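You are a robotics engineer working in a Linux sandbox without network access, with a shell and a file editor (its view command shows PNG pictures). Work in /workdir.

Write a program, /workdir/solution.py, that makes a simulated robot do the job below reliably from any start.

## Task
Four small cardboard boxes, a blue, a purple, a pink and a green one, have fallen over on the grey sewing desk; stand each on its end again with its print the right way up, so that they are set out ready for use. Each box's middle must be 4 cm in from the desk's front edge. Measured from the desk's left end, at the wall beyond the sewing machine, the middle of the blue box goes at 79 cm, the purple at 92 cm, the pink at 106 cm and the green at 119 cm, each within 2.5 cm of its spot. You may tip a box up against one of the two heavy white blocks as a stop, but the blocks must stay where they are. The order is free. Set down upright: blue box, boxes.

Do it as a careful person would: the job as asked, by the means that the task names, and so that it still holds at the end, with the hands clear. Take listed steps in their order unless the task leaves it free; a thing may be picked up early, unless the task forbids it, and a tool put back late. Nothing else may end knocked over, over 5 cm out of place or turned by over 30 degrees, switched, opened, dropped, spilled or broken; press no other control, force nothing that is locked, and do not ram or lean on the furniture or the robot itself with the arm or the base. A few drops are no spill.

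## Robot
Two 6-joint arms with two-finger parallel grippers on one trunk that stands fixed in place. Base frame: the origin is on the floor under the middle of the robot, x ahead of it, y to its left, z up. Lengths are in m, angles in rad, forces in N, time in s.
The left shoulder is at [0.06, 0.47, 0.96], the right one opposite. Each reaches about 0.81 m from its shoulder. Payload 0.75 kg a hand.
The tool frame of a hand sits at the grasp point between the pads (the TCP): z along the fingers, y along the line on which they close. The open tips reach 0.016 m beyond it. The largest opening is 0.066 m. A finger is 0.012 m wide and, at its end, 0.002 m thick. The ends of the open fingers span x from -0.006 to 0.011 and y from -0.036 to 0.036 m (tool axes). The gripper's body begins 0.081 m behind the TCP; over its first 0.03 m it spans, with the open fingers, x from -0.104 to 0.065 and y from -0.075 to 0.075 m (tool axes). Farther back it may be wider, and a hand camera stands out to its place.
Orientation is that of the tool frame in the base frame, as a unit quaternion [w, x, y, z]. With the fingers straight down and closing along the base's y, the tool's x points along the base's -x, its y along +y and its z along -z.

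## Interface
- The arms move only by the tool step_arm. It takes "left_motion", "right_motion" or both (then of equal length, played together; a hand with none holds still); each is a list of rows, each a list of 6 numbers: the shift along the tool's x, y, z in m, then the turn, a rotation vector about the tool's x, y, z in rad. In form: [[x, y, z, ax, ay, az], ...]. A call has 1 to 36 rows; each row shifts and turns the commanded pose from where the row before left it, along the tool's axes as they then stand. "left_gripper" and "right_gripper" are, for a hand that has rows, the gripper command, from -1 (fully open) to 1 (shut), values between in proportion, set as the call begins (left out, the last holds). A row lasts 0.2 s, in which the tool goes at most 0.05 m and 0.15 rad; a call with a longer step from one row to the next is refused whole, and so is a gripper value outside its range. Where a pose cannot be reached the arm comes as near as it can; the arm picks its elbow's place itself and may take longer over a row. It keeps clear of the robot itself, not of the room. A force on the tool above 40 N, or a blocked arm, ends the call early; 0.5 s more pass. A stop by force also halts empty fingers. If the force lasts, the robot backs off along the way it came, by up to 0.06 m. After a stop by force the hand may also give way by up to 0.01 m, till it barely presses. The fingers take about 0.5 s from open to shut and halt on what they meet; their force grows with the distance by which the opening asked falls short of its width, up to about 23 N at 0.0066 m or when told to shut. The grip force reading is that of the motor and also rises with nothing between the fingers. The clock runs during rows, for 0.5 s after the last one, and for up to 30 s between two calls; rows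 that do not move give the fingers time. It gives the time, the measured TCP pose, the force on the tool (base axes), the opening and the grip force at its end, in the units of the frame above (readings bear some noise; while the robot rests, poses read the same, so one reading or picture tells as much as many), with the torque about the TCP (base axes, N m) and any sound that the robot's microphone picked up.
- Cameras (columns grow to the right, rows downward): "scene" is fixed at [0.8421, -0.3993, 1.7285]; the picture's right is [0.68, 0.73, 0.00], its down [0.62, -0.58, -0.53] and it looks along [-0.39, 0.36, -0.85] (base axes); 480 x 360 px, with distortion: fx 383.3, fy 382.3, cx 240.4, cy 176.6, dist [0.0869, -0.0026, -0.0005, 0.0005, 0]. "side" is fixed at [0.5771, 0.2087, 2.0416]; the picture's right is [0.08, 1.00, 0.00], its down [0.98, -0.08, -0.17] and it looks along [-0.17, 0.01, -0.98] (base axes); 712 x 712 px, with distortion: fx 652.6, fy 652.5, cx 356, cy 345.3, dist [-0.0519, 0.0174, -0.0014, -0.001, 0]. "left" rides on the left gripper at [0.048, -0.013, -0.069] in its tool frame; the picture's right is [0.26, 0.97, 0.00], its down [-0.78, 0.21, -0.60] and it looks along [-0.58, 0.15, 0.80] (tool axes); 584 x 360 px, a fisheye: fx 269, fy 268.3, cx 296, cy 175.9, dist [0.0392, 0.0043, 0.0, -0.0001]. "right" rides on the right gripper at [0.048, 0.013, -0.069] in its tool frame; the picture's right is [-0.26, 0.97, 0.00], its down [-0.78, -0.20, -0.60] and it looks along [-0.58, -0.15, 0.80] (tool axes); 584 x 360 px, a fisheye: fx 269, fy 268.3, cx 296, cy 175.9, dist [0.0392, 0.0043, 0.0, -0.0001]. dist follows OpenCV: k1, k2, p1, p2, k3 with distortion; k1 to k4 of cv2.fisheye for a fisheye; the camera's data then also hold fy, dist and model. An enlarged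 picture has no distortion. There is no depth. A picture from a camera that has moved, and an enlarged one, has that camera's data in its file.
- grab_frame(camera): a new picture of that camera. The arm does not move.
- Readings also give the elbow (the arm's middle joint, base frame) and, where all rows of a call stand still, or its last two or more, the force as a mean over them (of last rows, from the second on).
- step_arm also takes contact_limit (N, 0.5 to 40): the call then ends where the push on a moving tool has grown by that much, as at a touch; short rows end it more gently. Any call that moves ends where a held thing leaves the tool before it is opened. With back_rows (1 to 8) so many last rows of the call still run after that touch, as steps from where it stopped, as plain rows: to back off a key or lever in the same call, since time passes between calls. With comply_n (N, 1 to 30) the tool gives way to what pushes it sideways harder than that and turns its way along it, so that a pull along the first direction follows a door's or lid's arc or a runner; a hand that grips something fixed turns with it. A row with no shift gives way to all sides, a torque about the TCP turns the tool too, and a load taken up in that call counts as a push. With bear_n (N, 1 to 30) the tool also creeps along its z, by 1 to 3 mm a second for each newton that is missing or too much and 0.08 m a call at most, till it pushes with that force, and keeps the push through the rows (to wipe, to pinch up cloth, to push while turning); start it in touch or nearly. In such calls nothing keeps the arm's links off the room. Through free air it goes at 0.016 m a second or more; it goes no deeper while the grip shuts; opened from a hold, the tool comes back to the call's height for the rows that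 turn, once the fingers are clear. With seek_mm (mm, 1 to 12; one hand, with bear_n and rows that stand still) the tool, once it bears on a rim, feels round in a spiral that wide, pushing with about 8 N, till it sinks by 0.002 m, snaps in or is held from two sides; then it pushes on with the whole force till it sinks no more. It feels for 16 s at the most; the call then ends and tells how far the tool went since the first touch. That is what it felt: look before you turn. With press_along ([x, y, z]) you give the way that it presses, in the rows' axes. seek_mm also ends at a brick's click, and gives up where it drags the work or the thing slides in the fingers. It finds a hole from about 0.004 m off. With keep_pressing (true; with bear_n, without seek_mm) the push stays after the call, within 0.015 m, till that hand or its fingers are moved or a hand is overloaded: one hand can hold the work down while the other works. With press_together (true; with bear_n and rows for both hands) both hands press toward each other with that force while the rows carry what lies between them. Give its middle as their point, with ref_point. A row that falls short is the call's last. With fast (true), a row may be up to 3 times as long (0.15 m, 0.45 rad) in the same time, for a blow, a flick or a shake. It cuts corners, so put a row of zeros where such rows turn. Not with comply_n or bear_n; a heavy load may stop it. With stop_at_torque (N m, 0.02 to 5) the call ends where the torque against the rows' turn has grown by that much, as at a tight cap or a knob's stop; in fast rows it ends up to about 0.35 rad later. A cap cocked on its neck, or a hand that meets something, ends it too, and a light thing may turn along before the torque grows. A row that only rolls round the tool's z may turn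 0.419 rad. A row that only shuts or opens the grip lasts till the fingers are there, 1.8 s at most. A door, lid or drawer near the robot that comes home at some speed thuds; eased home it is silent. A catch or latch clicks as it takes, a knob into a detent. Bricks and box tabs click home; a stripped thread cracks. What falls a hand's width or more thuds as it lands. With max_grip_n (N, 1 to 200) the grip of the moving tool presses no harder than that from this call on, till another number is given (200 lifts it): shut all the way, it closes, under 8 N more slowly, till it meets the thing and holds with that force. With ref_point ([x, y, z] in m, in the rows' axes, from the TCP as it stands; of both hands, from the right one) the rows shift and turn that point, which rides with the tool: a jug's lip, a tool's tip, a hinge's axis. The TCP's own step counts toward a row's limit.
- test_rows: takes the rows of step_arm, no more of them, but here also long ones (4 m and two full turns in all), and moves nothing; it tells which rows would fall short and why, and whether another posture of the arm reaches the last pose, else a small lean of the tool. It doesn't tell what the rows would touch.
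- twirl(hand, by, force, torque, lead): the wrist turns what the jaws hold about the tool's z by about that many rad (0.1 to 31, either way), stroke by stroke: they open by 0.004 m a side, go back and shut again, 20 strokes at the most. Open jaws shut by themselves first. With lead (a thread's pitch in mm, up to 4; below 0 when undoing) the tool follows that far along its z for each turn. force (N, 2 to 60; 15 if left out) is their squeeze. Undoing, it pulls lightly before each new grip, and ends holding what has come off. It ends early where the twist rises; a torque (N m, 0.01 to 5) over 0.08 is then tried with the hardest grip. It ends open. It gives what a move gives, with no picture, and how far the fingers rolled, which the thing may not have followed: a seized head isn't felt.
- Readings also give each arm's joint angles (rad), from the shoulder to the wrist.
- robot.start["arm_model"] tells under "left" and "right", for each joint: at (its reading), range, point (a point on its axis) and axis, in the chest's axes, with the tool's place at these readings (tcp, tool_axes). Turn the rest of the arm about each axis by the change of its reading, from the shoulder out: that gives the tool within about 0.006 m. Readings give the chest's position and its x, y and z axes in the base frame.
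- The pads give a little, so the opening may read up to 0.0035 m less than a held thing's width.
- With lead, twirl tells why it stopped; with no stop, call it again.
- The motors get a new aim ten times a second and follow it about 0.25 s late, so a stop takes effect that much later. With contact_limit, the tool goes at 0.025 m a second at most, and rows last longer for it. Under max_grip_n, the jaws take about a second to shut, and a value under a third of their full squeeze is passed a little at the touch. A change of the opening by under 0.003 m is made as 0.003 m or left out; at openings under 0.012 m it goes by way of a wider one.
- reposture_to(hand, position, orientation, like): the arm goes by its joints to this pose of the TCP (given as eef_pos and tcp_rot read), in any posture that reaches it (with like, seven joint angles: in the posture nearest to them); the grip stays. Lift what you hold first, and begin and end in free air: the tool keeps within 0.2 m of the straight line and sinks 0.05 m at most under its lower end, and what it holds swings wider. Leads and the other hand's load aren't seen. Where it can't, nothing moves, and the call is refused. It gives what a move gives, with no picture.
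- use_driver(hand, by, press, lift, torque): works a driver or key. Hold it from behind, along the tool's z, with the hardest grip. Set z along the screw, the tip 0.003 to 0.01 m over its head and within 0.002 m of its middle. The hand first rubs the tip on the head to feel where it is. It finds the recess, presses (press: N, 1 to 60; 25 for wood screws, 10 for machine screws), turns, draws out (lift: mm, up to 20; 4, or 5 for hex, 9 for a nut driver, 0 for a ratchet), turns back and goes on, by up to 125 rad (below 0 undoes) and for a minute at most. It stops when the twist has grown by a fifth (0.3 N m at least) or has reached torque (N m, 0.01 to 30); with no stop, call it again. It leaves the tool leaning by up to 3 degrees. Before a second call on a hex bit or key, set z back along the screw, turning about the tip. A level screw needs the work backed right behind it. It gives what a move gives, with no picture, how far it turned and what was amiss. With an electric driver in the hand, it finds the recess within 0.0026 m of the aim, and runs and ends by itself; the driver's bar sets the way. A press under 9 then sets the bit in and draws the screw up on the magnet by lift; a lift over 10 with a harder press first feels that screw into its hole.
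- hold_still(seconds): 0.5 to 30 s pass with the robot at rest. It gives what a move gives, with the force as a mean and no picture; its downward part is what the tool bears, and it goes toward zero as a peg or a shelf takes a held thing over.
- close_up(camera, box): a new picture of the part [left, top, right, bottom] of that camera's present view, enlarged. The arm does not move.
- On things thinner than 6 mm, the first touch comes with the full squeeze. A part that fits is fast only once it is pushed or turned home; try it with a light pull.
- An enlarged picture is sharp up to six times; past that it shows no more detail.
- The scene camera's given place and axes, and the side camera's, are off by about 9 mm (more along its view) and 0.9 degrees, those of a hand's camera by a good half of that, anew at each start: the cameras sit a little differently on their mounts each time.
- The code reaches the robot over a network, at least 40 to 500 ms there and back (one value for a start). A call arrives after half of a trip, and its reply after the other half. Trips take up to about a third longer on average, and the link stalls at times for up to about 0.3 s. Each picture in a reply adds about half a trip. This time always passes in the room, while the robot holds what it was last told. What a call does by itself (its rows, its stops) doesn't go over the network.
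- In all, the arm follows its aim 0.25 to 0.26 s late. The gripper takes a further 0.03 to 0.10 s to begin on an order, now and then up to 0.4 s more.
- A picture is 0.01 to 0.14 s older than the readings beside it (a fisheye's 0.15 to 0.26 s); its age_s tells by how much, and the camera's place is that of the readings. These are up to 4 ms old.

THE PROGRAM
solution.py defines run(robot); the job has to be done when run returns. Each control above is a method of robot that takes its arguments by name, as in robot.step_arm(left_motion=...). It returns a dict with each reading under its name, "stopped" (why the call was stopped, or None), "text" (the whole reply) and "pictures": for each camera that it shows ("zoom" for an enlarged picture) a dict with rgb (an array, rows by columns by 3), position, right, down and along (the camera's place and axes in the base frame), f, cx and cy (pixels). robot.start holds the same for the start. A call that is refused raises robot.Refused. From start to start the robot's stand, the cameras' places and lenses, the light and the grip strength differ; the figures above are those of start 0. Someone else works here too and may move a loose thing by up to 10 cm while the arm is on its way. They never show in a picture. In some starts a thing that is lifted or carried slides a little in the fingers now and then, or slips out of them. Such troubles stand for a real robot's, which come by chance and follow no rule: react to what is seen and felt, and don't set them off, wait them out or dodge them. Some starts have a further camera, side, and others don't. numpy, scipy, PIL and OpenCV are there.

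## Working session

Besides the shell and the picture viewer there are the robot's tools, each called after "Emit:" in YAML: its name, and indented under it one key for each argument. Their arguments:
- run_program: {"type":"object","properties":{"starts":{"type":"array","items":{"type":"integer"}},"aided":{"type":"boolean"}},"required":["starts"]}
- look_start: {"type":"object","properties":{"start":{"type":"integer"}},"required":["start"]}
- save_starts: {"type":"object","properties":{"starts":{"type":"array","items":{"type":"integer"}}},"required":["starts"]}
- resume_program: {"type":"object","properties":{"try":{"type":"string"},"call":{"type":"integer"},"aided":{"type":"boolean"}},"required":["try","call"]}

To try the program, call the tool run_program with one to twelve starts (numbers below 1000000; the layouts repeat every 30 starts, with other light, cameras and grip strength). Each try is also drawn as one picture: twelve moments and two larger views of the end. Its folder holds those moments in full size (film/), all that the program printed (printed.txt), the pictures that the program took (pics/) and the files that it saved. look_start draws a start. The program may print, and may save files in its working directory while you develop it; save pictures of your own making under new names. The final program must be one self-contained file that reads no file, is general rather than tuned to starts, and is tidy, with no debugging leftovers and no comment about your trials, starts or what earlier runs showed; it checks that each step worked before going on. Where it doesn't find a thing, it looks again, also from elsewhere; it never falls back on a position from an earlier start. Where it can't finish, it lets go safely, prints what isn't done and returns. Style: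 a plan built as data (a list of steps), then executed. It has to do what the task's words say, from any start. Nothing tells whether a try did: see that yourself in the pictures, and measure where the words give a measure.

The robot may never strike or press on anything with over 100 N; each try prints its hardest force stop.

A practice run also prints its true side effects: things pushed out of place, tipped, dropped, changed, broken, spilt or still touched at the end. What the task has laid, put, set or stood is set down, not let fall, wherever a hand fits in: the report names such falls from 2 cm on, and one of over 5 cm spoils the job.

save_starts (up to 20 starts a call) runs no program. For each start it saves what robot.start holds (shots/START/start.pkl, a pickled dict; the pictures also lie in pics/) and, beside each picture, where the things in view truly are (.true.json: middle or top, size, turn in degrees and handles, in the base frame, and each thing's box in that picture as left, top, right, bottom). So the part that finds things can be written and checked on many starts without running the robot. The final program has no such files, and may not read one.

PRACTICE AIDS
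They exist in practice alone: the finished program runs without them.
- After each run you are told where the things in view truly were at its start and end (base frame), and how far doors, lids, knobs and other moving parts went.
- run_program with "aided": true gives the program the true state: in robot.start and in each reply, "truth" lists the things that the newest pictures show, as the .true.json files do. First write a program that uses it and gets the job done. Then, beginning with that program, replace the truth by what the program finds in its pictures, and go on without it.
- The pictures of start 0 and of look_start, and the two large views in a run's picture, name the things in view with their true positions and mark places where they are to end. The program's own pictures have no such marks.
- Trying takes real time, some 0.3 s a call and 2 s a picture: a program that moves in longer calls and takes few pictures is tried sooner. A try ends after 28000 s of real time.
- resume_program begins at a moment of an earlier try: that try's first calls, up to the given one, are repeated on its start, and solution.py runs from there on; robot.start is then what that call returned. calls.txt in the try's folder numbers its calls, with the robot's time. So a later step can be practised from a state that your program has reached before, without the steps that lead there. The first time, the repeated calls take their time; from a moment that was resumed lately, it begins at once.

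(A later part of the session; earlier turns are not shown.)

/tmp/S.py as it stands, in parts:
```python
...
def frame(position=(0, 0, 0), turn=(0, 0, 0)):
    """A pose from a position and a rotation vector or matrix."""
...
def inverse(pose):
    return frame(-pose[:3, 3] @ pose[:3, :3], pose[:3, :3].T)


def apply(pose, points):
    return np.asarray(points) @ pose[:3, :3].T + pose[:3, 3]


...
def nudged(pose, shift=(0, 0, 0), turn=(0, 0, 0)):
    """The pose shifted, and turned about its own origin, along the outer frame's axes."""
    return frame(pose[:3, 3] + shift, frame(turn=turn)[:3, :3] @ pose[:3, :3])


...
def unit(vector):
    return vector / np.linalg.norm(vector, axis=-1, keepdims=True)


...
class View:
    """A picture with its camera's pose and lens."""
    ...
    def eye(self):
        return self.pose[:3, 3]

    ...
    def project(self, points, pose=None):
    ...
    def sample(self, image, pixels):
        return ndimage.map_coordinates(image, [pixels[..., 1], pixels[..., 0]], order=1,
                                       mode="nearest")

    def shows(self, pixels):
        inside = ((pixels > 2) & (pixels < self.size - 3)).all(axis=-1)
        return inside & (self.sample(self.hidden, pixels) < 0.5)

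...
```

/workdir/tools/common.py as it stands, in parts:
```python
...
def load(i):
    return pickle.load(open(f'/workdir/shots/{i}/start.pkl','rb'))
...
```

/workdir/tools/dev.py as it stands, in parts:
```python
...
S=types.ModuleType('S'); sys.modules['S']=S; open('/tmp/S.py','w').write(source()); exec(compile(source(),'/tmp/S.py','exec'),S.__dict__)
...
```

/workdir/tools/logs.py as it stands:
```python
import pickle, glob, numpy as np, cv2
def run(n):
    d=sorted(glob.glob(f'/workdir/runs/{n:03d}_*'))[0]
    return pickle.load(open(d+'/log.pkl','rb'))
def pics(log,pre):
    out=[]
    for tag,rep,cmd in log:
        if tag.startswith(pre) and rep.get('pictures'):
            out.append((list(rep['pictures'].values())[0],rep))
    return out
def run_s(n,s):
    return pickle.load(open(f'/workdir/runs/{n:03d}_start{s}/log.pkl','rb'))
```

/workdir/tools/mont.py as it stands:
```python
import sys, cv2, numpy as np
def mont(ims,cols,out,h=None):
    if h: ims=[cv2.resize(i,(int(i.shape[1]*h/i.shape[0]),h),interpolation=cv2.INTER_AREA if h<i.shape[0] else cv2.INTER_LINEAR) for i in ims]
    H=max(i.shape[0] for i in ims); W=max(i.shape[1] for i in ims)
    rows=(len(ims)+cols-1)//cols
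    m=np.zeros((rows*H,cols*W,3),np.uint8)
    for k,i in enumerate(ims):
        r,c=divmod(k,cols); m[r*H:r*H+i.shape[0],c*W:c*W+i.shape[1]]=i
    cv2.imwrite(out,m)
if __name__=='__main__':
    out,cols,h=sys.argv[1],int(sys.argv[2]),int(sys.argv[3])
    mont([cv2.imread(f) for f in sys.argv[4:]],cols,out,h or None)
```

View /workdir/start0/pics/000_scene.png

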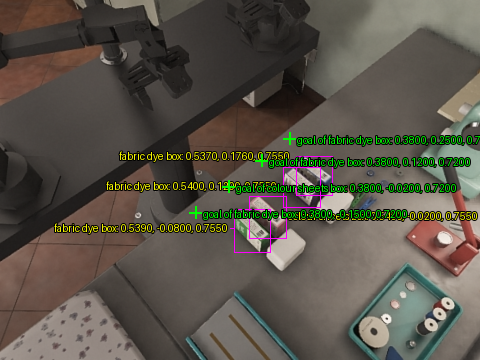

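View /workdir/start0/pics/000_side.png

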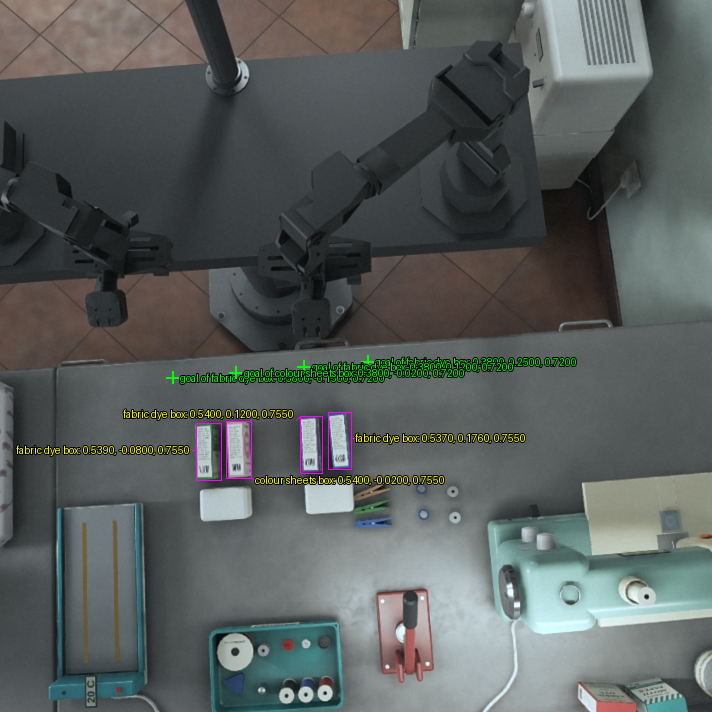

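```bash
cd /workdir && cat solution.py; ls runs runs/005_start0; cat shots/0/pics/000_side.true.json | head -c 5000; python3 -c "
import pickle;s=pickle.load(open('shots/0/start.pkl','rb'));print(s.keys());print(s['arm_model'])"
```

```text
import numpy as np, pickle, time
from scipy.spatial.transform import Rotation as Rot
def quat2R(q): return Rot.from_quat([q[1],q[2],q[3],q[0]]).as_matrix()
def rv(v): return Rot.from_rotvec(v).as_matrix()
def logR(R): return Rot.from_matrix(R).as_rotvec()
DOWN=np.diag([-1.,1.,-1.])
def hand_R(pitch=0,yaw=0,roll=0):
    return rv([0,0,np.radians(yaw)])@rv([0,-np.radians(pitch),0])@DOWN@rv([0,0,np.radians(roll)])
class Rig:
    def __init__(s,robot):
        s.r=robot; s.last=robot.start; s.log=[]
        s.cmd={h:s.meas(h) for h in('left','right')}
    def meas(s,h): return np.array(s.last[h+'_eef_pos']),quat2R(s.last[h+'_tcp_rot'])
    def keep(s,tag,rep):
        if 'left_eef_pos' in rep: s.last=rep
        s.log.append((tag,rep,{h:s.cmd[h] for h in s.cmd})); return rep
    def move(s,h,p,R,grip=None,step=0.03,turn=0.1,still=0,tag='move',**kw):
        p0,R0=s.cmd[h]; p=np.array(p,float)
        w=logR(R0.T@R); n=int(max(1,np.ceil(np.linalg.norm(p-p0)/step),np.ceil(np.linalg.norm(w)/turn)))
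        rows=[]
        for i in range(n):
            Ri=R0@rv(w*i/n); rows.append(list(map(float,np.r_[Ri.T@(p-p0)/n,w/n])))
        rows+=[[0.]*6]*still
        for k in range(0,len(rows),36):
            a={h+'_motion':rows[k:k+36]}
            if grip is not None: a[h+'_gripper']=grip
            rep=s.r.step_arm(**a,**kw)
        s.cmd[h]=(p,R); s.keep(tag,rep)
        pm,Rm=s.meas(h)
        print(tag,h,'cmd',np.round(p,3),'err mm',np.round((pm-p)*1000,1),'deg',np.round(np.degrees(logR(Rm@R.T)),1),'F',rep[h+'_ft_force'],'open',rep[h+'_opening'],rep[h+'_grasp_force'],'stop',rep['stopped'],'pics',list(rep.get('pictures',{})),'t',rep['clock'])
        return rep
    def grab(s,c,tag='grab'): return s.keep(tag,s.r.grab_frame(camera=c))
    def zoom(s,c,box,tag='zoom'): return s.keep(tag,s.r.close_up(camera=c,box=[int(b) for b in box]))
    def save(s): pickle.dump((s.r.start,s.log),open('log.pkl','wb'))
def proj(c,P):
    P=np.atleast_2d(P)-c['position']; x,y,z=P@c['right'],P@c['down'],P@c['along']
    x,y=x/z,y/z; r2=x*x+y*y; d=c.get('dist')
    if d is None: s=1
    elif c['model']=='fisheye':
        r=np.sqrt(r2)+1e-12; t=np.arctan(r); s=t*(1+d[0]*t**2+d[1]*t**4+d[2]*t**6+d[3]*t**8)/r
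    else: s=1+d[0]*r2+d[1]*r2*r2
    return np.c_[c['cx']+c['f']*x*s,c['cy']+c.get('fy',c['f'])*y*s]
def zoom_at(g,cam,p,half,tag='zoom'):
    c=g.r.start['pictures'][cam]; u,v=proj(c,np.array(p,float))[0]; h=half*c['f']/np.linalg.norm(np.array(p)-c['position'])
    H,W=c['rgb'].shape[:2]
    return g.zoom(cam,[max(0,u-h),max(0,v-h),min(W,u+h),min(H,v+h)],tag)
def ik(h,p,R):
    w=np.array(p)-0.1998*R[:,2]-np.array([0.06,0.47 if h=='left' else -0.47,0.96])
    az=np.arctan2(w[1],w[0]); r=np.hypot(w[0],w[1]); L1,L2=0.3059,0.30
    c=(w@w-L1*L1-L2*L2)/(2*L1*L2)
    if c>0.995: return None
    b=np.arccos(c); up=np.arctan2(r,w[2])-np.arctan2(L2*np.sin(b),L1+L2*np.cos(b))
    M=(rv([0,0,az])@rv([0,up+b,0])).T@R
    return np.round([az,up-0.196,b+0.196,np.arctan2(M[1,2],M[0,2]),np.arccos(M[2,2]),np.arctan2(M[2,1],-M[2,0])],2)
def run(robot):
    g=Rig(robot)
    d=[t for t in robot.start['truth'] if t['name']=='desk front'][0]['top']; ex,ey=d[0]-0.13,d[1]+0.81
    def mv(h,p,R,**k):
        q=ik(h,p,R)
        if q is None or q[4]>2.15: print('skip',h,p,q); return False
        g.move(h,p,R,still=2,**k); return True
    def view(h,p,R,tag,**k):
        if mv(h,p,R,**k): g.grab(h,tag)
    mv('left',[0.17,0.22,1.05],hand_R(0,-60)); mv('right',[0.17,-0.22,1.05],hand_R(0,60))
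    for cam in('scene','side'):
        if cam not in robot.start['pictures']: continue
        g.grab(cam,'full')
        zoom_at(g,cam,[ex+0.2,ey-0.89,0.75],0.12,'pair'); zoom_at(g,cam,[ex+0.2,ey-1.09,0.75],0.12,'pair'); zoom_at(g,cam,[ex+0.15,ey-0.99,0.75],0.34,'all')
    view('left',[ex+0.14,ey-0.96,0.95],hand_R(0),'viewL')
    view('left',[ex+0.10,ey-0.92,0.87],hand_R(30),'viewL',grip=-0.5)
    view('left',[ex+0.12,ey-0.92,0.83],hand_R(40),'viewL')
    view('left',[ex+0.10,ey-0.75,0.95],hand_R(0,-20),'viewL',grip=-1)
    view('left',[ex+0.08,0.55,0.95],hand_R(0,90),'wall')
    view('left',[ex+0.08,ey-0.25,1.02],hand_R(-10,90),'wall')
    view('left',[ex+0.08,ey-0.25,0.82],hand_R(-10,90),'wall')
    view('left',[ex+0.08,ey-0.20,0.92],hand_R(-10,90),'wall')
    view('left',[ex+0.08,ey-0.40,0.82],hand_R(-10,90),'wall')
    view('left',[ex+0.10,0.45,0.84],hand_R(-20,30),'fingerL')
    view('left',[ex+0.10,0.45,0.84],hand_R(-20,30),'fingerL',grip=0)
    mv('left',[ex+0.05,0.4,1.0],hand_R(0),grip=-1)
    mv('left',[0.17,0.22,1.05],hand_R(0,-60))
    view('right',[ex+0.14,ey-1.06,0.95],hand_R(0),'viewR')
    view('right',[ex+0.10,ey-1.06,0.87],hand_R(30),'viewR',grip=-0.5)
    view('right',[ex+0.12,ey-1.06,0.83],hand_R(40),'viewR')
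    view('right',[ex+0.10,ey-1.20,0.95],hand_R(0,20),'viewR',grip=-1)
    g.save()
runs:
003_start0
004_start0
005_start0
005_start1
005_start12
005_start2
005_start20
005_start7

runs/005_start0:
calls.txt
film
film.png
log.pkl
pics
printed.txt
solution.py
{"time_s": 0.0, "things": [{"name": "fabric dye box", "centre": [0.537, 0.176, 0.755], "size": [0.07, 0.032, 0.105], "yaw": -88.0, "tilt": 90, "foot_top_z": [0.72, 0.79], "box": [328, 412, 351, 469]}, {"name": "desk front", "top": [0.47, 0.23, 0.72], "size": [1.14, 0.24], "yaw": -90.0}, {"name": "fabric dye box", "centre": [0.539, -0.08, 0.755], "size": [0.07, 0.032, 0.105], "yaw": 88.0, "tilt": 90, "foot_top_z": [0.72, 0.79], "box": [196, 423, 221, 480]}, {"name": "fabric dye box", "centre": [0.54, 0.12, 0.755], "size": [0.07, 0.032, 0.105], "yaw": 159.0, "tilt": 90, "foot_top_z": [0.72, 0.79], "box": [300, 416, 322, 473]}, {"name": "colour sheets box", "centre": [0.54, -0.02, 0.755], "size": [0.07, 0.032, 0.105], "yaw": -167.0, "tilt": 90, "foot_top_z": [0.72, 0.79], "box": [226, 421, 251, 478]}]}dict_keys(['stopped', 'text', 'clock', 'left_eef_pos', 'left_tcp_rot', 'left_ft_force', 'left_wrist_torque', 'left_opening', 'left_grasp_force', 'left_joint angles', 'left_elbow', 'right_eef_pos', 'right_tcp_rot', 'right_ft_force', 'right_wrist_torque', 'right_opening', 'right_grasp_force', 'right_joint angles', 'right_elbow', 'chest position', 'chest axes', 'pictures', 'arm_model'])
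{'left': {'at': [0.86917, 0.10263, 0.0, 1.27863, 0.00087, 1.77151, 0.86813], 'range': [[-3.05433, 3.05433], [-1.81514, 1.22173], [0.0, 0.0], [0.03491, 3.10669], [-3.05433, 3.05433], [-1.8326, 2.19911], [-3.05433, 3.05433]], 'point': [[0.06, 0.47, -0.0481], [0.06, 0.47, 0.0], [0.06, 0.47, 0.0], [0.1181, 0.4013, 0.2923], [0.2448, 0.2513, 0.33], [0.3082, 0.1763, 0.3489], [0.3074, 0.1771, 0.2441]], 'axis': [[0.0, 0.0, -1.0], [0.7638, 0.6454, 0.0], [0.0, 0.0, 0.0], [0.7638, 0.6454, 0.0], [-0.6338, 0.7501, -0.1885], [0.7639, 0.6453, -0.0008], [0.0077, -0.0079, 0.9999]], 'slides': [False, False, False, False, False, False, False], 'tcp': [0.3067, 0.1778, 0.1491], 'tool_axes': [[-1.0, 0.0004, 0.0069], [0.0004, 1.0, 0.0079], [-0.0069, 0.0079, -0.9999]]}, 'right': {'at': [1.04475, 0.20263, 0.0, 1.28596, 0.00157, 1.66278, 1.04528], 'range': [[-3.05433, 3.05433], [-1.81514, 1.22173], [0.0, 0.0], [0.03491, 3.10669], [-3.05433, 3.05433], [-1.8326, 2.19911], [-3.05433, 3.05433]], 'point': [[0.06, -0.47, -0.048], [0.06, -0.47, 0.0], [0.06, -0.47, 0.0], [0.1196, -0.3674, 0.2819], [0.2197, -0.195, 0.2983], [0.2697, -0.1088, 0.3065], [0.269, -0.1096, 0.2018]], 'axis': [[0.0, 0.0, 1.0], [-0.8648, 0.502, 0.0], [0.0, 0.0, 0.0], [-0.8648, 0.502, 0.0], [0.5004, 0.8619, 0.0822], [-0.8649, 0.5019, 0.0016], [-0.0063, -0.0077, -1.0]], 'slides': [False, False, False, False, False, False, False], 'tcp': [0.2685, -0.1103, 0.1068], 'tool_axes': [[-1.0, 0.0012, 0.0055], [0.0011, 1.0, -0.0077], [-0.0055, -0.0077, -1.0]]}}
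```

```bash
cd /workdir && cat tools/t_hand.py && python3 -c "
import sys; sys.path.insert(0,'tools')
from dev import *
ims=[]
for s in (0,2,7):
    st,log=run_s(5,s)
    v=pics(log,'viewL'); f=pics(log,'fingerL')
    ims+=[v[1][0]['rgb'][:,:,::-1],f[0][0]['rgb'][:,:,::-1],f[1][0]['rgb'][:,:,::-1]]
mont(ims,3,'view/a.png')
"
```

```text
import sys; sys.path.insert(0,'/workdir/tools')
from dev import *
ims=[]
for n,s in [(4,0)]+[(5,s) for s in (1,2,7,12,20)]:
    st,log=run_s(n,s); ex,ey=desk_of(run_s(5,s)[0]['truth']); B=start_boxes(ex,ey); K=start_blocks(ex,ey)
    last=None
    for tag,rep,cmd in log:
        if 'left_eef_pos' in rep: last=rep
        if not tag.startswith('view'): continue
        h='left' if tag=='viewL' else 'right'
        v=S.View(rep['pictures'][h]); P0=v.pose.copy(); t0=time.time()
        P=S.aim_roughly(v,B,0.17); t1=time.time()
        x,met=S.align([v],lambda x:([S.nudged(P,x[:3],x[3:])],B),[0.015]*3+[0.06]*3,[10,6,4,3,2,2],K)
        q=last[h+'_tcp_rot']; T=S.frame(last[h+'_eef_pos'],S.Rotation.from_quat(q,scalar_first=True).as_matrix())
        Tt=v.pose@S.inverse(P0)@T
        d,w=S.difference(Tt,T); dc,_=S.difference(v.pose,P0)
        if max(met.values())>0.6:
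            print(s,h[0],'q',np.round(np.array(last[h+'_joint angles'])[[0,1,3,4,5,6]],1),'dTCP',np.round(d*1000).astype(int),'dcam',np.round(dc*1000).astype(int),'w',np.round(np.degrees(w),1),'wtool',np.round(np.degrees(w@T[:3,:3]),1),'met',np.round(list(met.values()),1))
        if s in(2,) : ims.append(overlay(v,B,fixed=K))
print(t1-t0,time.time()-t1)
mont(ims[:4],2,'/workdir/view/a.png',560)
```

View /workdir/view/a.png

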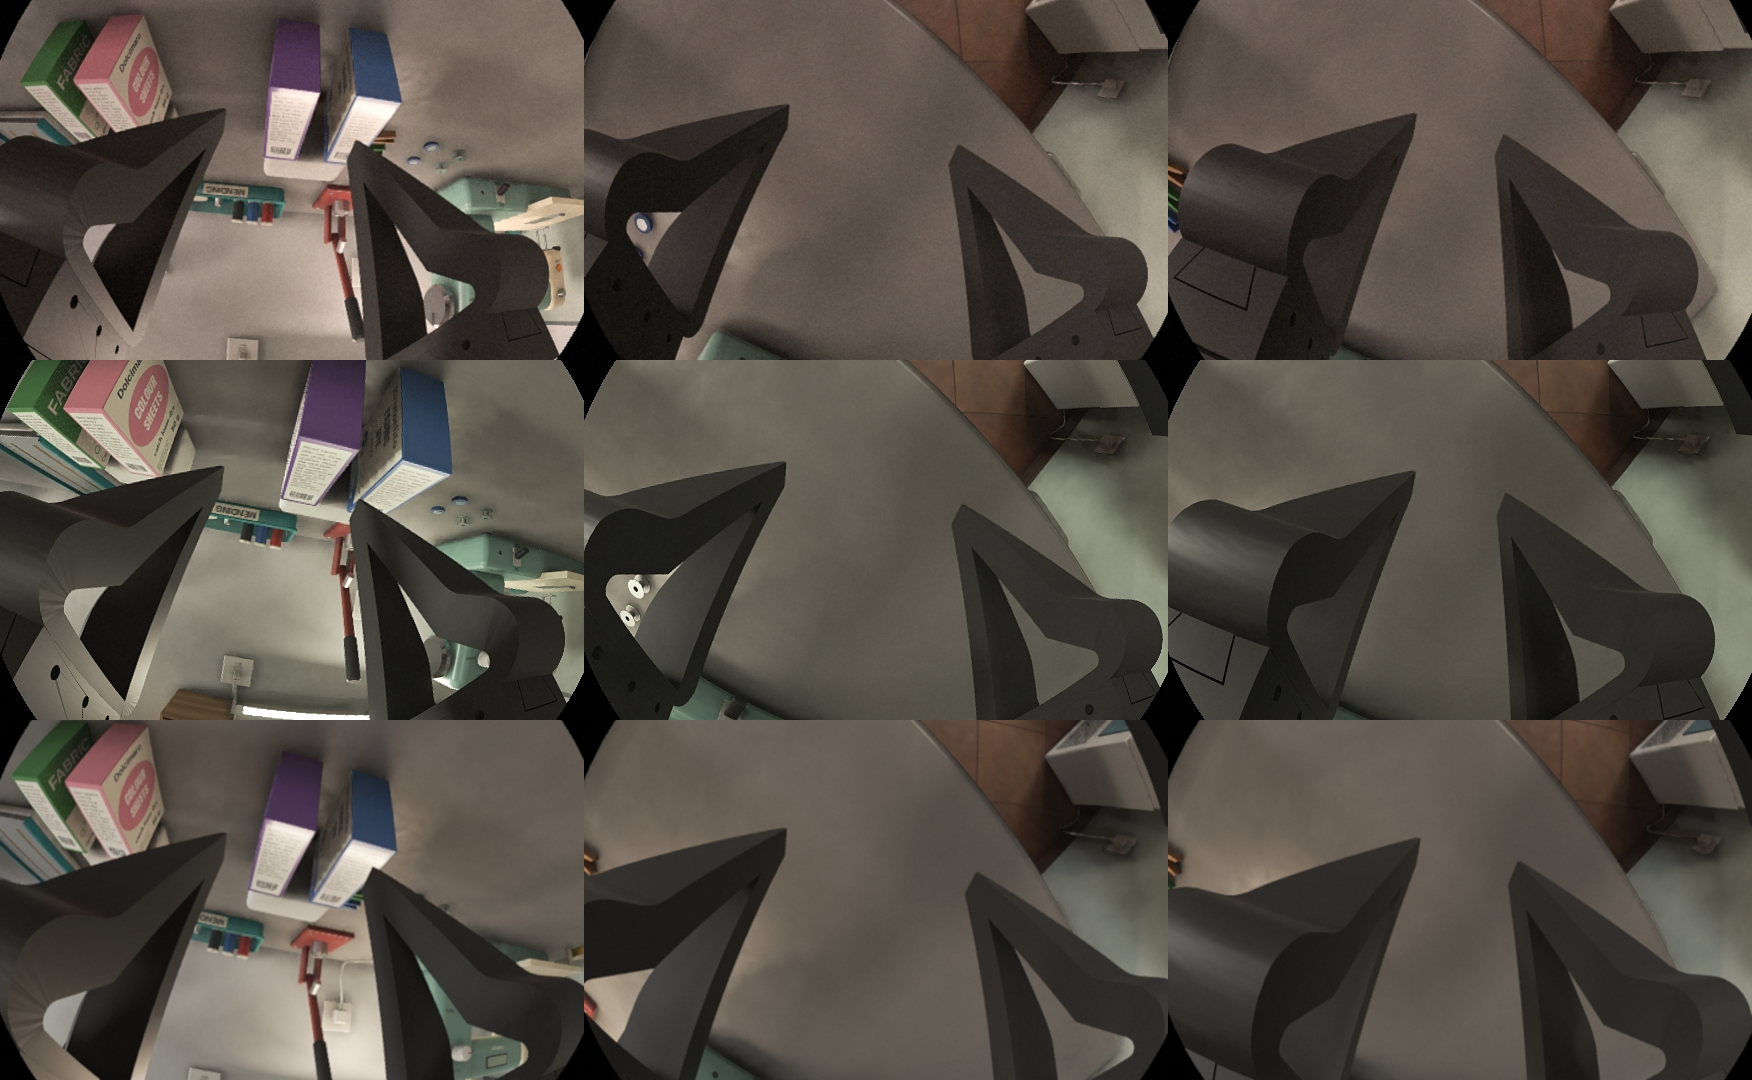

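```bash
cd /workdir && cat > tools/t_finger.py <<'EOF'
import sys; sys.path.insert(0,'/workdir/tools')
from dev import *
from scipy.optimize import minimize
def tool_of(rep,h): return S.frame(rep[h+'_eef_pos'],S.Rotation.from_quat(rep[h+'_tcp_rot'],scalar_first=True).as_matrix())
def finger_pictures():
    out={}
    for n,s in [(4,0)]+[(5,s) for s in (1,2,7,12,20)]:
        st,log=run_s(n,s); last=st
        for tag,rep,cmd in log:
            if 'left_eef_pos' in rep: last=rep
            for h,p in rep.get('pictures',{}).items():
                if h in('left','right') and (tag.startswith('finger') or tag=='wall' or tag.startswith('view')):
                    v=S.View(p); out.setdefault((s,h),[]).append((v,S.inverse(tool_of(last,h))@v.pose,last[h+'_opening'],tag))
    return out
def finger(g,o,side):
    x0,x1,t,X0,X1,a,b=g/1000
    return np.array([(x,side*(o/2+y),z) for xs,ys,z in(((x0,x1),(0,t),0.016),((X0,X1),(a,b),0.016-0.04)) for x in xs for y in ys])
def sil(v,cam,g,o):
    P=[];N=[]
    for side in(-1,1):
        c=finger(g,o,side); px=v.project(c,cam)
        loc=S.apply(S.inverse(cam),c); hull=cv2.convexHull(np.float32(loc[:,:2]/loc[:,2:]),returnPoints=False).ravel()
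        for i,j in zip(hull,np.roll(hull,-1)):
            if i>=4 and j>=4: continue
            k=14 if (i>=4 or j>=4) else 8 if abs(i-j)>1 else 2
            p=c[i]+(c[j]-c[i])*((np.arange(k)+.5)/k)[:,None]
            t=S.unit(v.project(p+1e-3*(c[j]-c[i]),cam)-v.project(p,cam)); P.append(p);N.append(t[:,::-1]*(1,-1))
    return np.vstack(P),np.vstack(N)
def score(v,cam,P,N,shifts,w):
    px=v.project(P-shifts[:,None],cam); L=v.logl
    return np.tanh(4*(v.sample(L,px+w*N)-v.sample(L,px-w*N))).mean(axis=1)
def calib(items,g):
    best=np.zeros(3)
    sl=[(v,cam,*sil(v,cam,g,o)) for v,cam,o,_ in items]
    for step,n,w in((0.002,6,4),(0.0007,3,2),(0.0002,4,1)):
        sh=best+(np.array(list(np.ndindex(2*n+1,2*n+1,2*n+1)))-n)*step
        sc=np.mean([score(v,cam,P,N,sh,w) for v,cam,P,N in sl],axis=0); best=sh[np.argmax(sc)]
    return best,sc.max()
if __name__=='__main__':
    D=finger_pictures()
    for it in D.values():
        for v,*_ in it: v.logl=np.log(v.light+5)
    g=np.array([-6,6,2.2,-19,19,4.4,20.5])
    for rnd in range(4):
        C={k:calib(it[-6:],g) for k,it in D.items()}
        print(g,np.mean([c[1] for c in C.values()]),np.mean([c[0] for c in C.values()],axis=0)*1000)
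        def f(g,w): return -np.mean([score(v,S.nudged(cam,C[k][0]),*sil(v,S.nudged(cam,C[k][0]),g,o),np.zeros((1,3)),w)[0] for k,it in D.items() for v,cam,o,_ in it[-6:]])
        w=(4,2.5,1.5,1)[rnd]
        g=minimize(f,g,args=(w,),method='Nelder-Mead',options=dict(maxfev=250,initial_simplex=np.vstack([g,g+np.eye(7)*w/2]))).x
    print(g)
    for k,c in C.items(): print(k,c[0]*1000,c[1])
    ims=[]
    for k in list(D)[:6]:
        v,cam,o,_=D[k][-1]; cam=S.nudged(cam,C[k][0]); P,N=sil(v,cam,g,o)
        im=cv2.resize(np.clip(v.rgb[:,:,::-1]*1.5,0,255).astype(np.uint8),None,fx=2,fy=2)
        for u in v.project(P,cam): cv2.circle(im,tuple(np.int32((u+.5)*2)),1,(0,0,255),-1)
        ims.append(im[120:600,150:1050])
    mont(ims,2,'/workdir/view/a.png')
EOF
time python3 tools/t_finger.py
```

```text
[ -6.    6.    2.2 -19.   19.    4.4  20.5] 0.46070945 [-1.608  1.183  4.05 ]
[ -5.659   5.475   4.279 -19.077  13.492   3.964  22.317] 0.63985366 [-1.633  1.225  4.333]
[ -5.111   5.643   3.447 -19.017  13.728   4.349  21.092] 0.70572877 [-1.325  1.233  3.108]
[ -4.02    5.85    2.726 -18.849  13.518   4.242  21.458] 0.73490715 [-1.183  1.242  2.625]
[ -3.928   5.982   2.498 -18.845  13.386   4.31   21.497]
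(0, 'left') [ 0.   3.7 -4.1] 0.83117557
(0, 'right') [2.2 1.3 4.7] 0.8776963
(1, 'left') [ 1.3 -3.5 -0.6] 0.49824747
(1, 'right') [-3.3  5.5  2.8] 0.8701739
(2, 'left') [-2.   4.6  0.2] 0.54425174
(2, 'right') [-1.6  0.2  2.1] 0.7874065
(7, 'left') [-4.   0.9  8. ] 0.6033596
(7, 'right') [0.2 6.  6. ] 0.82593006
(12, 'left') [0.6 0.4 4.7] 0.63035184
(12, 'right') [ 0.9 -3.3 -1.5] 0.86517006
(20, 'left') [-3.8 -2.9  6.3] 0.6467452
(20, 'right') [-4.7  2.   2.9] 0.8383784
real	0m44.779s
user	0m43.150s
sys	0m1.792s
```

View /workdir/view/a.png

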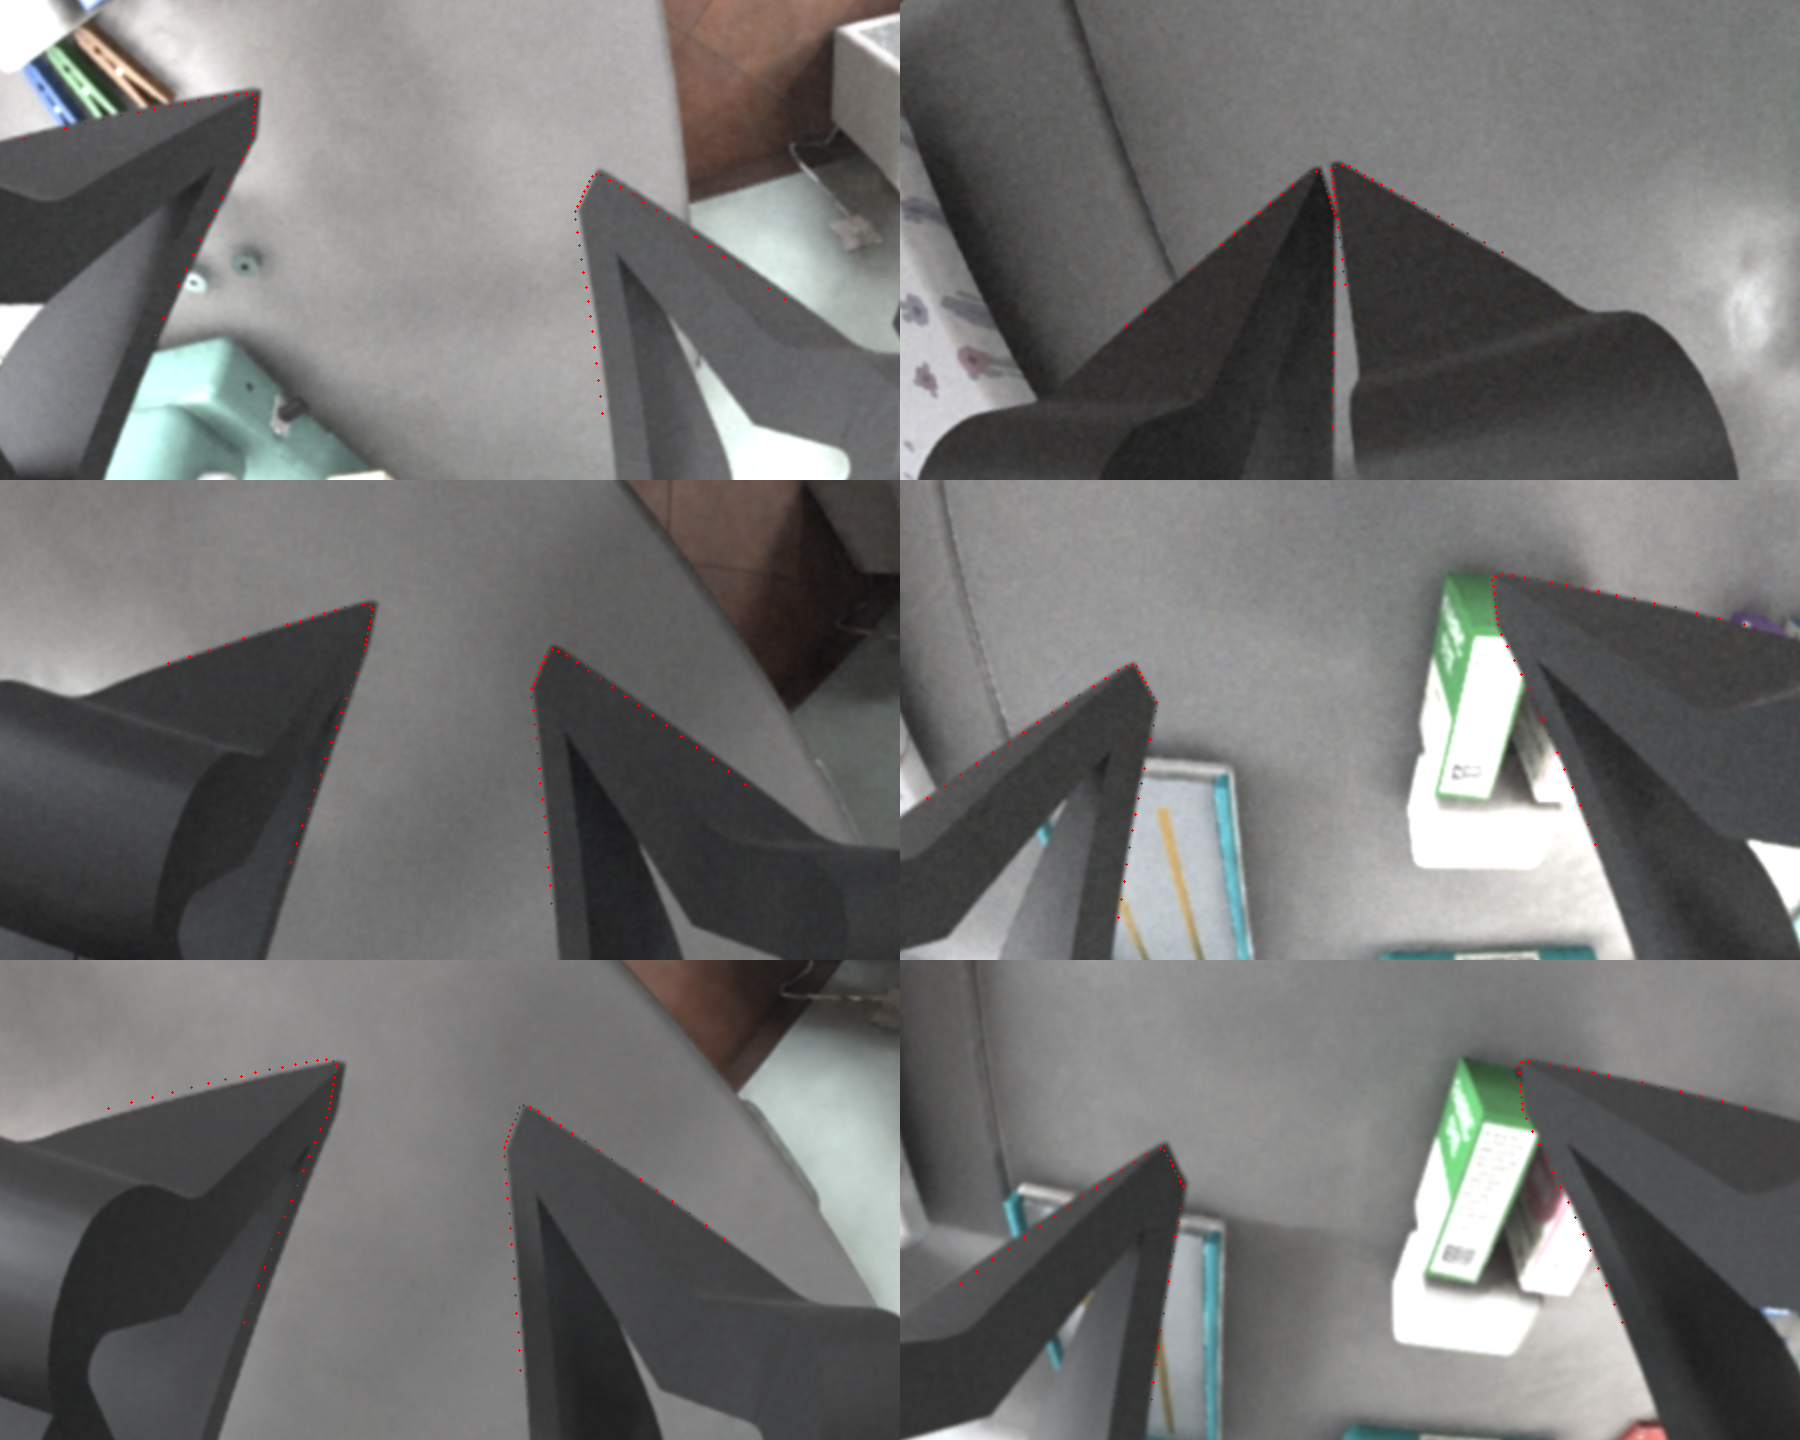

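```bash
cd /workdir && cat > tools/t_finger2.py <<'EOF'
import sys; sys.path.insert(0,'/workdir/tools')
from t_finger import *
from scipy.optimize import least_squares
D=finger_pictures()
for k,it in D.items():
    for v,*_ in it: v.logl=np.log(v.light+5)
    print(k,it[0][1][:3,3],it[0][1][:3,2],it[0][0].focal,[round(o,4) for _,_,o,_ in it])
g0=np.array([-4,6,2.5,-18.8,13.4,4.3,21.5])
K=list(D); X={k:np.r_[calib(D[k][-6:],g0)[0],0,0,0] for k in K}
G=np.r_[g0,g0,0,0]
def fing(G,o): return np.vstack([finger(G[:7],o+G[14]/1000,-1),finger(G[7:14],o+G[14]/1000,1)])
for reach in (8,5,3,2):
    obs=[]
    for k in K:
        for v,cam0,o,_ in D[k]:
            cam=S.nudged(cam0,X[k][:3],X[k][3:]); c=fing(G,o)
            W=[]
            for off in(0,8):
                loc=S.apply(S.inverse(cam),c[off:off+8]); hull=cv2.convexHull(np.float32(loc[:,:2]/loc[:,2:]),returnPoints=False).ravel()
                for i,j in zip(hull,np.roll(hull,-1)):
                    if i>=4 and j>=4: continue
                    n=14 if (i>=4 or j>=4) else 5 if abs(i-j)>1 else 1
                    for t in (np.arange(n)+.5)/n:
                        w=np.zeros(16); w[off+i]=1-t; w[off+j]=t; d=np.zeros(16); d[off+i]=-1; d[off+j]=1; W.append((w,d))
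            W=np.array(W); px=v.project(W[:,0]@c,cam); N=S.unit(v.project((W[:,0]+1e-3*W[:,1])@c,cam)-px)[:,::-1]*(1,-1)
            st=np.arange(-reach-1,reach+1.1,0.25); L=v.sample(v.light,px[:,None]+st[:,None]*N[:,None]); r=(L[:,8:]-L[:,:-8])/(L.max(axis=1,keepdims=True)+5); b=r.argmax(1)
            ok=(r.max(1)>0.1)&(L.max(1)<170)&v.shows(px)
            obs.append((k,v,cam0,o,W[ok,0],N[ok],(px+N*st[4:-4][b][:,None])[ok]))
    def res(p):
        G=p[:16]; R=[]
        for k,v,cam0,o,W,N,f in obs:
            x=p[16+6*K.index(k):][:6]/1000
            R.append(np.sum(N*(v.project(W@fing(G,o),S.nudged(cam0,x[:3],x[3:]))-f),axis=1))
        return np.r_[np.concatenate(R),(p[16:].reshape(-1,6)/[3,3,3,10,10,10]).ravel(),(G-np.r_[g0,g0,0,0])/5]
    p=least_squares(res,np.r_[G,np.concatenate([X[k]*1000 for k in K])],loss='soft_l1',f_scale=0.7,max_nfev=6).x
    G=p[:16]; X={k:p[16+6*i:][:6]/1000 for i,k in enumerate(K)}
    r=res(p); print(reach,np.median(np.abs(r)),G)
for k in K: print(k,X[k][:3]*1000,np.degrees(X[k][3:]))
i=0
for k,v,cam0,o,W,N,f in obs:
    rr=r[i:i+len(W)]; i+=len(W)
    if k[0] in(0,2): print(k,o,len(W),np.round(np.median(np.abs(rr)),2),np.round(np.mean(rr),2))
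EOF
time python3 tools/t_finger2.py
```

```text
(0, 'left') [ 0.048 -0.014 -0.069] [-0.576  0.153  0.803] [269.  268.3] [0.0659, 0.05, 0.033, 0.0169, 0.002, 0.0659, 0.0659, 0.0659, 0.0659, 0.0659, 0.0659, 0.0659, 0.0659, 0.0659, 0.0659, 0.0659]
(0, 'right') [ 0.048  0.013 -0.068] [-0.575 -0.154  0.804] [269.  268.3] [0.0659, 0.0659, 0.0659, 0.0659, 0.0659, 0.0659, 0.0659, 0.0659, 0.0659, 0.0659, 0.0659, 0.05, 0.033, 0.0169, 0.002]
(1, 'left') [ 0.048 -0.012 -0.07 ] [-0.577  0.153  0.802] [269.  268.3] [0.066, 0.0499, 0.0499, 0.066, 0.066, 0.066, 0.066, 0.066, 0.066, 0.066, 0.0331]
(1, 'right') [ 0.047  0.012 -0.069] [-0.575 -0.152  0.804] [269.  268.3] [0.0499, 0.0499, 0.066]
(2, 'left') [ 0.047 -0.012 -0.069] [-0.577  0.152  0.803] [269.  268.3] [0.05, 0.05, 0.0659, 0.0659, 0.0659, 0.0659, 0.0659, 0.0659, 0.0659, 0.0331]
(2, 'right') [ 0.048  0.012 -0.069] [-0.577 -0.153  0.802] [269.  268.3] [0.0659, 0.05, 0.05, 0.0659]
(7, 'left') [ 0.047 -0.013 -0.07 ] [-0.576  0.153  0.803] [269.  268.3] [0.066, 0.05, 0.05, 0.066, 0.066, 0.066, 0.066, 0.066, 0.066, 0.066, 0.033]
(7, 'right') [ 0.048  0.012 -0.07 ] [-0.575 -0.153  0.803] [269.  268.3] [0.05, 0.05, 0.066]
(12, 'left') [ 0.047 -0.013 -0.069] [-0.578  0.155  0.801] [269.  268.3] [0.0659, 0.0499, 0.0499, 0.0659, 0.0659, 0.0659, 0.0659, 0.0659, 0.0659, 0.0659, 0.033]
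(12, 'right') [ 0.048  0.012 -0.069] [-0.578 -0.152  0.801] [269.  268.3] [0.0499, 0.0499, 0.0659]
(20, 'left') [ 0.049 -0.013 -0.07 ] [-0.576  0.152  0.803] [269.  268.3] [0.05, 0.05, 0.066, 0.066, 0.066, 0.066, 0.066, 0.066, 0.066, 0.033]
(20, 'right') [ 0.048  0.013 -0.07 ] [-0.574 -0.155  0.804] [269.  268.3] [0.066, 0.05, 0.05, 0.066]
8 0.6998535537380758 [ -3.457   6.517   1.941 -17.596  14.061   4.368  21.26   -3.005   6.684   1.793 -17.147  15.305   3.463  17.865  -0.023   0.   ]
5 0.688099378052315 [ -3.318   6.64    1.865 -17.716  14.063   4.383  21.331  -3.025   6.794   1.638 -17.277  15.177   3.561  18.337  -0.031   0.   ]
3 0.6979302258507012 [ -3.286   6.718   1.821 -17.594  14.15    4.391  21.314  -3.032   6.829   1.654 -17.34   15.181   3.57   18.358  -0.044   0.   ]
2 0.6497434749616037 [ -3.237   6.737   1.85  -17.519  14.408   4.422  20.872  -3.03    6.805   1.704 -17.444  15.045   3.566  18.547  -0.062   0.   ]
(0, 'left') [ 0.976  1.973 -4.084] [-0.848 -0.377 -0.417]
(0, 'right') [ 3.166 -1.541  3.55 ] [-1.487 -0.125 -0.917]
(1, 'left') [ 1.278 -4.106 -0.181] [-0.514 -0.078  0.341]
(1, 'right') [-2.316  4.013  2.381] [-0.724 -0.154 -0.365]
(2, 'left') [-1.802 -2.026  0.526] [-2.833 -0.012 -2.087]
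(2, 'right') [-1.019 -1.171  0.661] [-0.363  0.351 -0.642]
(7, 'left') [-3.983 -1.949  7.789] [-1.626  0.496 -0.738]
(7, 'right') [0.75  4.834 4.439] [-1.058  0.24   0.158]
(12, 'left') [ 0.669 -3.351  4.754] [-1.854  0.235 -1.029]
(12, 'right') [ 1.426 -4.351 -1.796] [-0.612  0.071 -0.046]
(20, 'left') [-2.622 -3.002  6.143] [ 0.148 -0.606 -0.183]
(20, 'right') [-3.764  1.048  2.514] [-0.523 -0.161 -0.039]
(0, 'left') 0.0659 68 0.26 -0.13
(0, 'left') 0.05 68 0.24 -0.13
(0, 'left') 0.033 68 0.26 -0.24
(0, 'left') 0.0169 68 0.5 -0.19
(0, 'left') 0.002 63 0.48 0.23
(0, 'left') 0.0659 51 1.99 0.14
(0, 'left') 0.0659 62 0.23 -0.03
(0, 'left') 0.0659 64 0.49 0.17
(0, 'left') 0.0659 44 0.37 0.05
(0, 'left') 0.0659 59 0.24 0.04
(0, 'left') 0.0659 57 0.25 0.08
(0, 'left') 0.0659 41 0.53 0.15
(0, 'left') 0.0659 35 0.46 0.18
(0, 'left') 0.0659 59 0.75 0.16
(0, 'left') 0.0659 55 0.74 0.65
(0, 'left') 0.0659 64 1.98 -0.63
(0, 'right') 0.0659 60 1.25 -0.81
(0, 'right') 0.0659 65 0.48 -0.09
(0, 'right') 0.0659 63 0.99 0.33
(0, 'right') 0.0659 62 1.27 0.4
(0, 'right') 0.0659 49 0.23 -0.03
(0, 'right') 0.0659 53 0.46 -0.07
(0, 'right') 0.0659 61 0.26 -0.07
(0, 'right') 0.0659 67 0.48 -0.11
(0, 'right') 0.0659 63 0.74 -0.07
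(0, 'right') 0.0659 65 0.73 0.27
(0, 'right') 0.0659 66 0.27 -0.01
(0, 'right') 0.05 66 0.76 0.0
(0, 'right') 0.033 67 0.25 -0.04
(0, 'right') 0.0169 68 0.73 -0.06
(0, 'right') 0.002 63 0.25 -0.03
(2, 'left') 0.05 54 1.86 0.2
(2, 'left') 0.05 47 1.29 -0.65
(2, 'left') 0.0659 27 1.16 0.44
(2, 'left') 0.0659 56 0.73 -0.09
(2, 'left') 0.0659 67 1.07 -0.35
(2, 'left') 0.0659 54 1.45 -0.13
(2, 'left') 0.0659 67 0.79 0.29
(2, 'left') 0.0659 59 0.87 -0.19
(2, 'left') 0.0659 68 1.74 0.2
(2, 'left') 0.0331 68 1.13 0.13
(2, 'right') 0.0659 61 0.29 0.01
(2, 'right') 0.05 54 0.26 0.07
(2, 'right') 0.05 53 0.48 0.11
(2, 'right') 0.0659 58 0.54 -0.3
real	0m15.341s
user	0m17.742s
sys	0m1.036s
```

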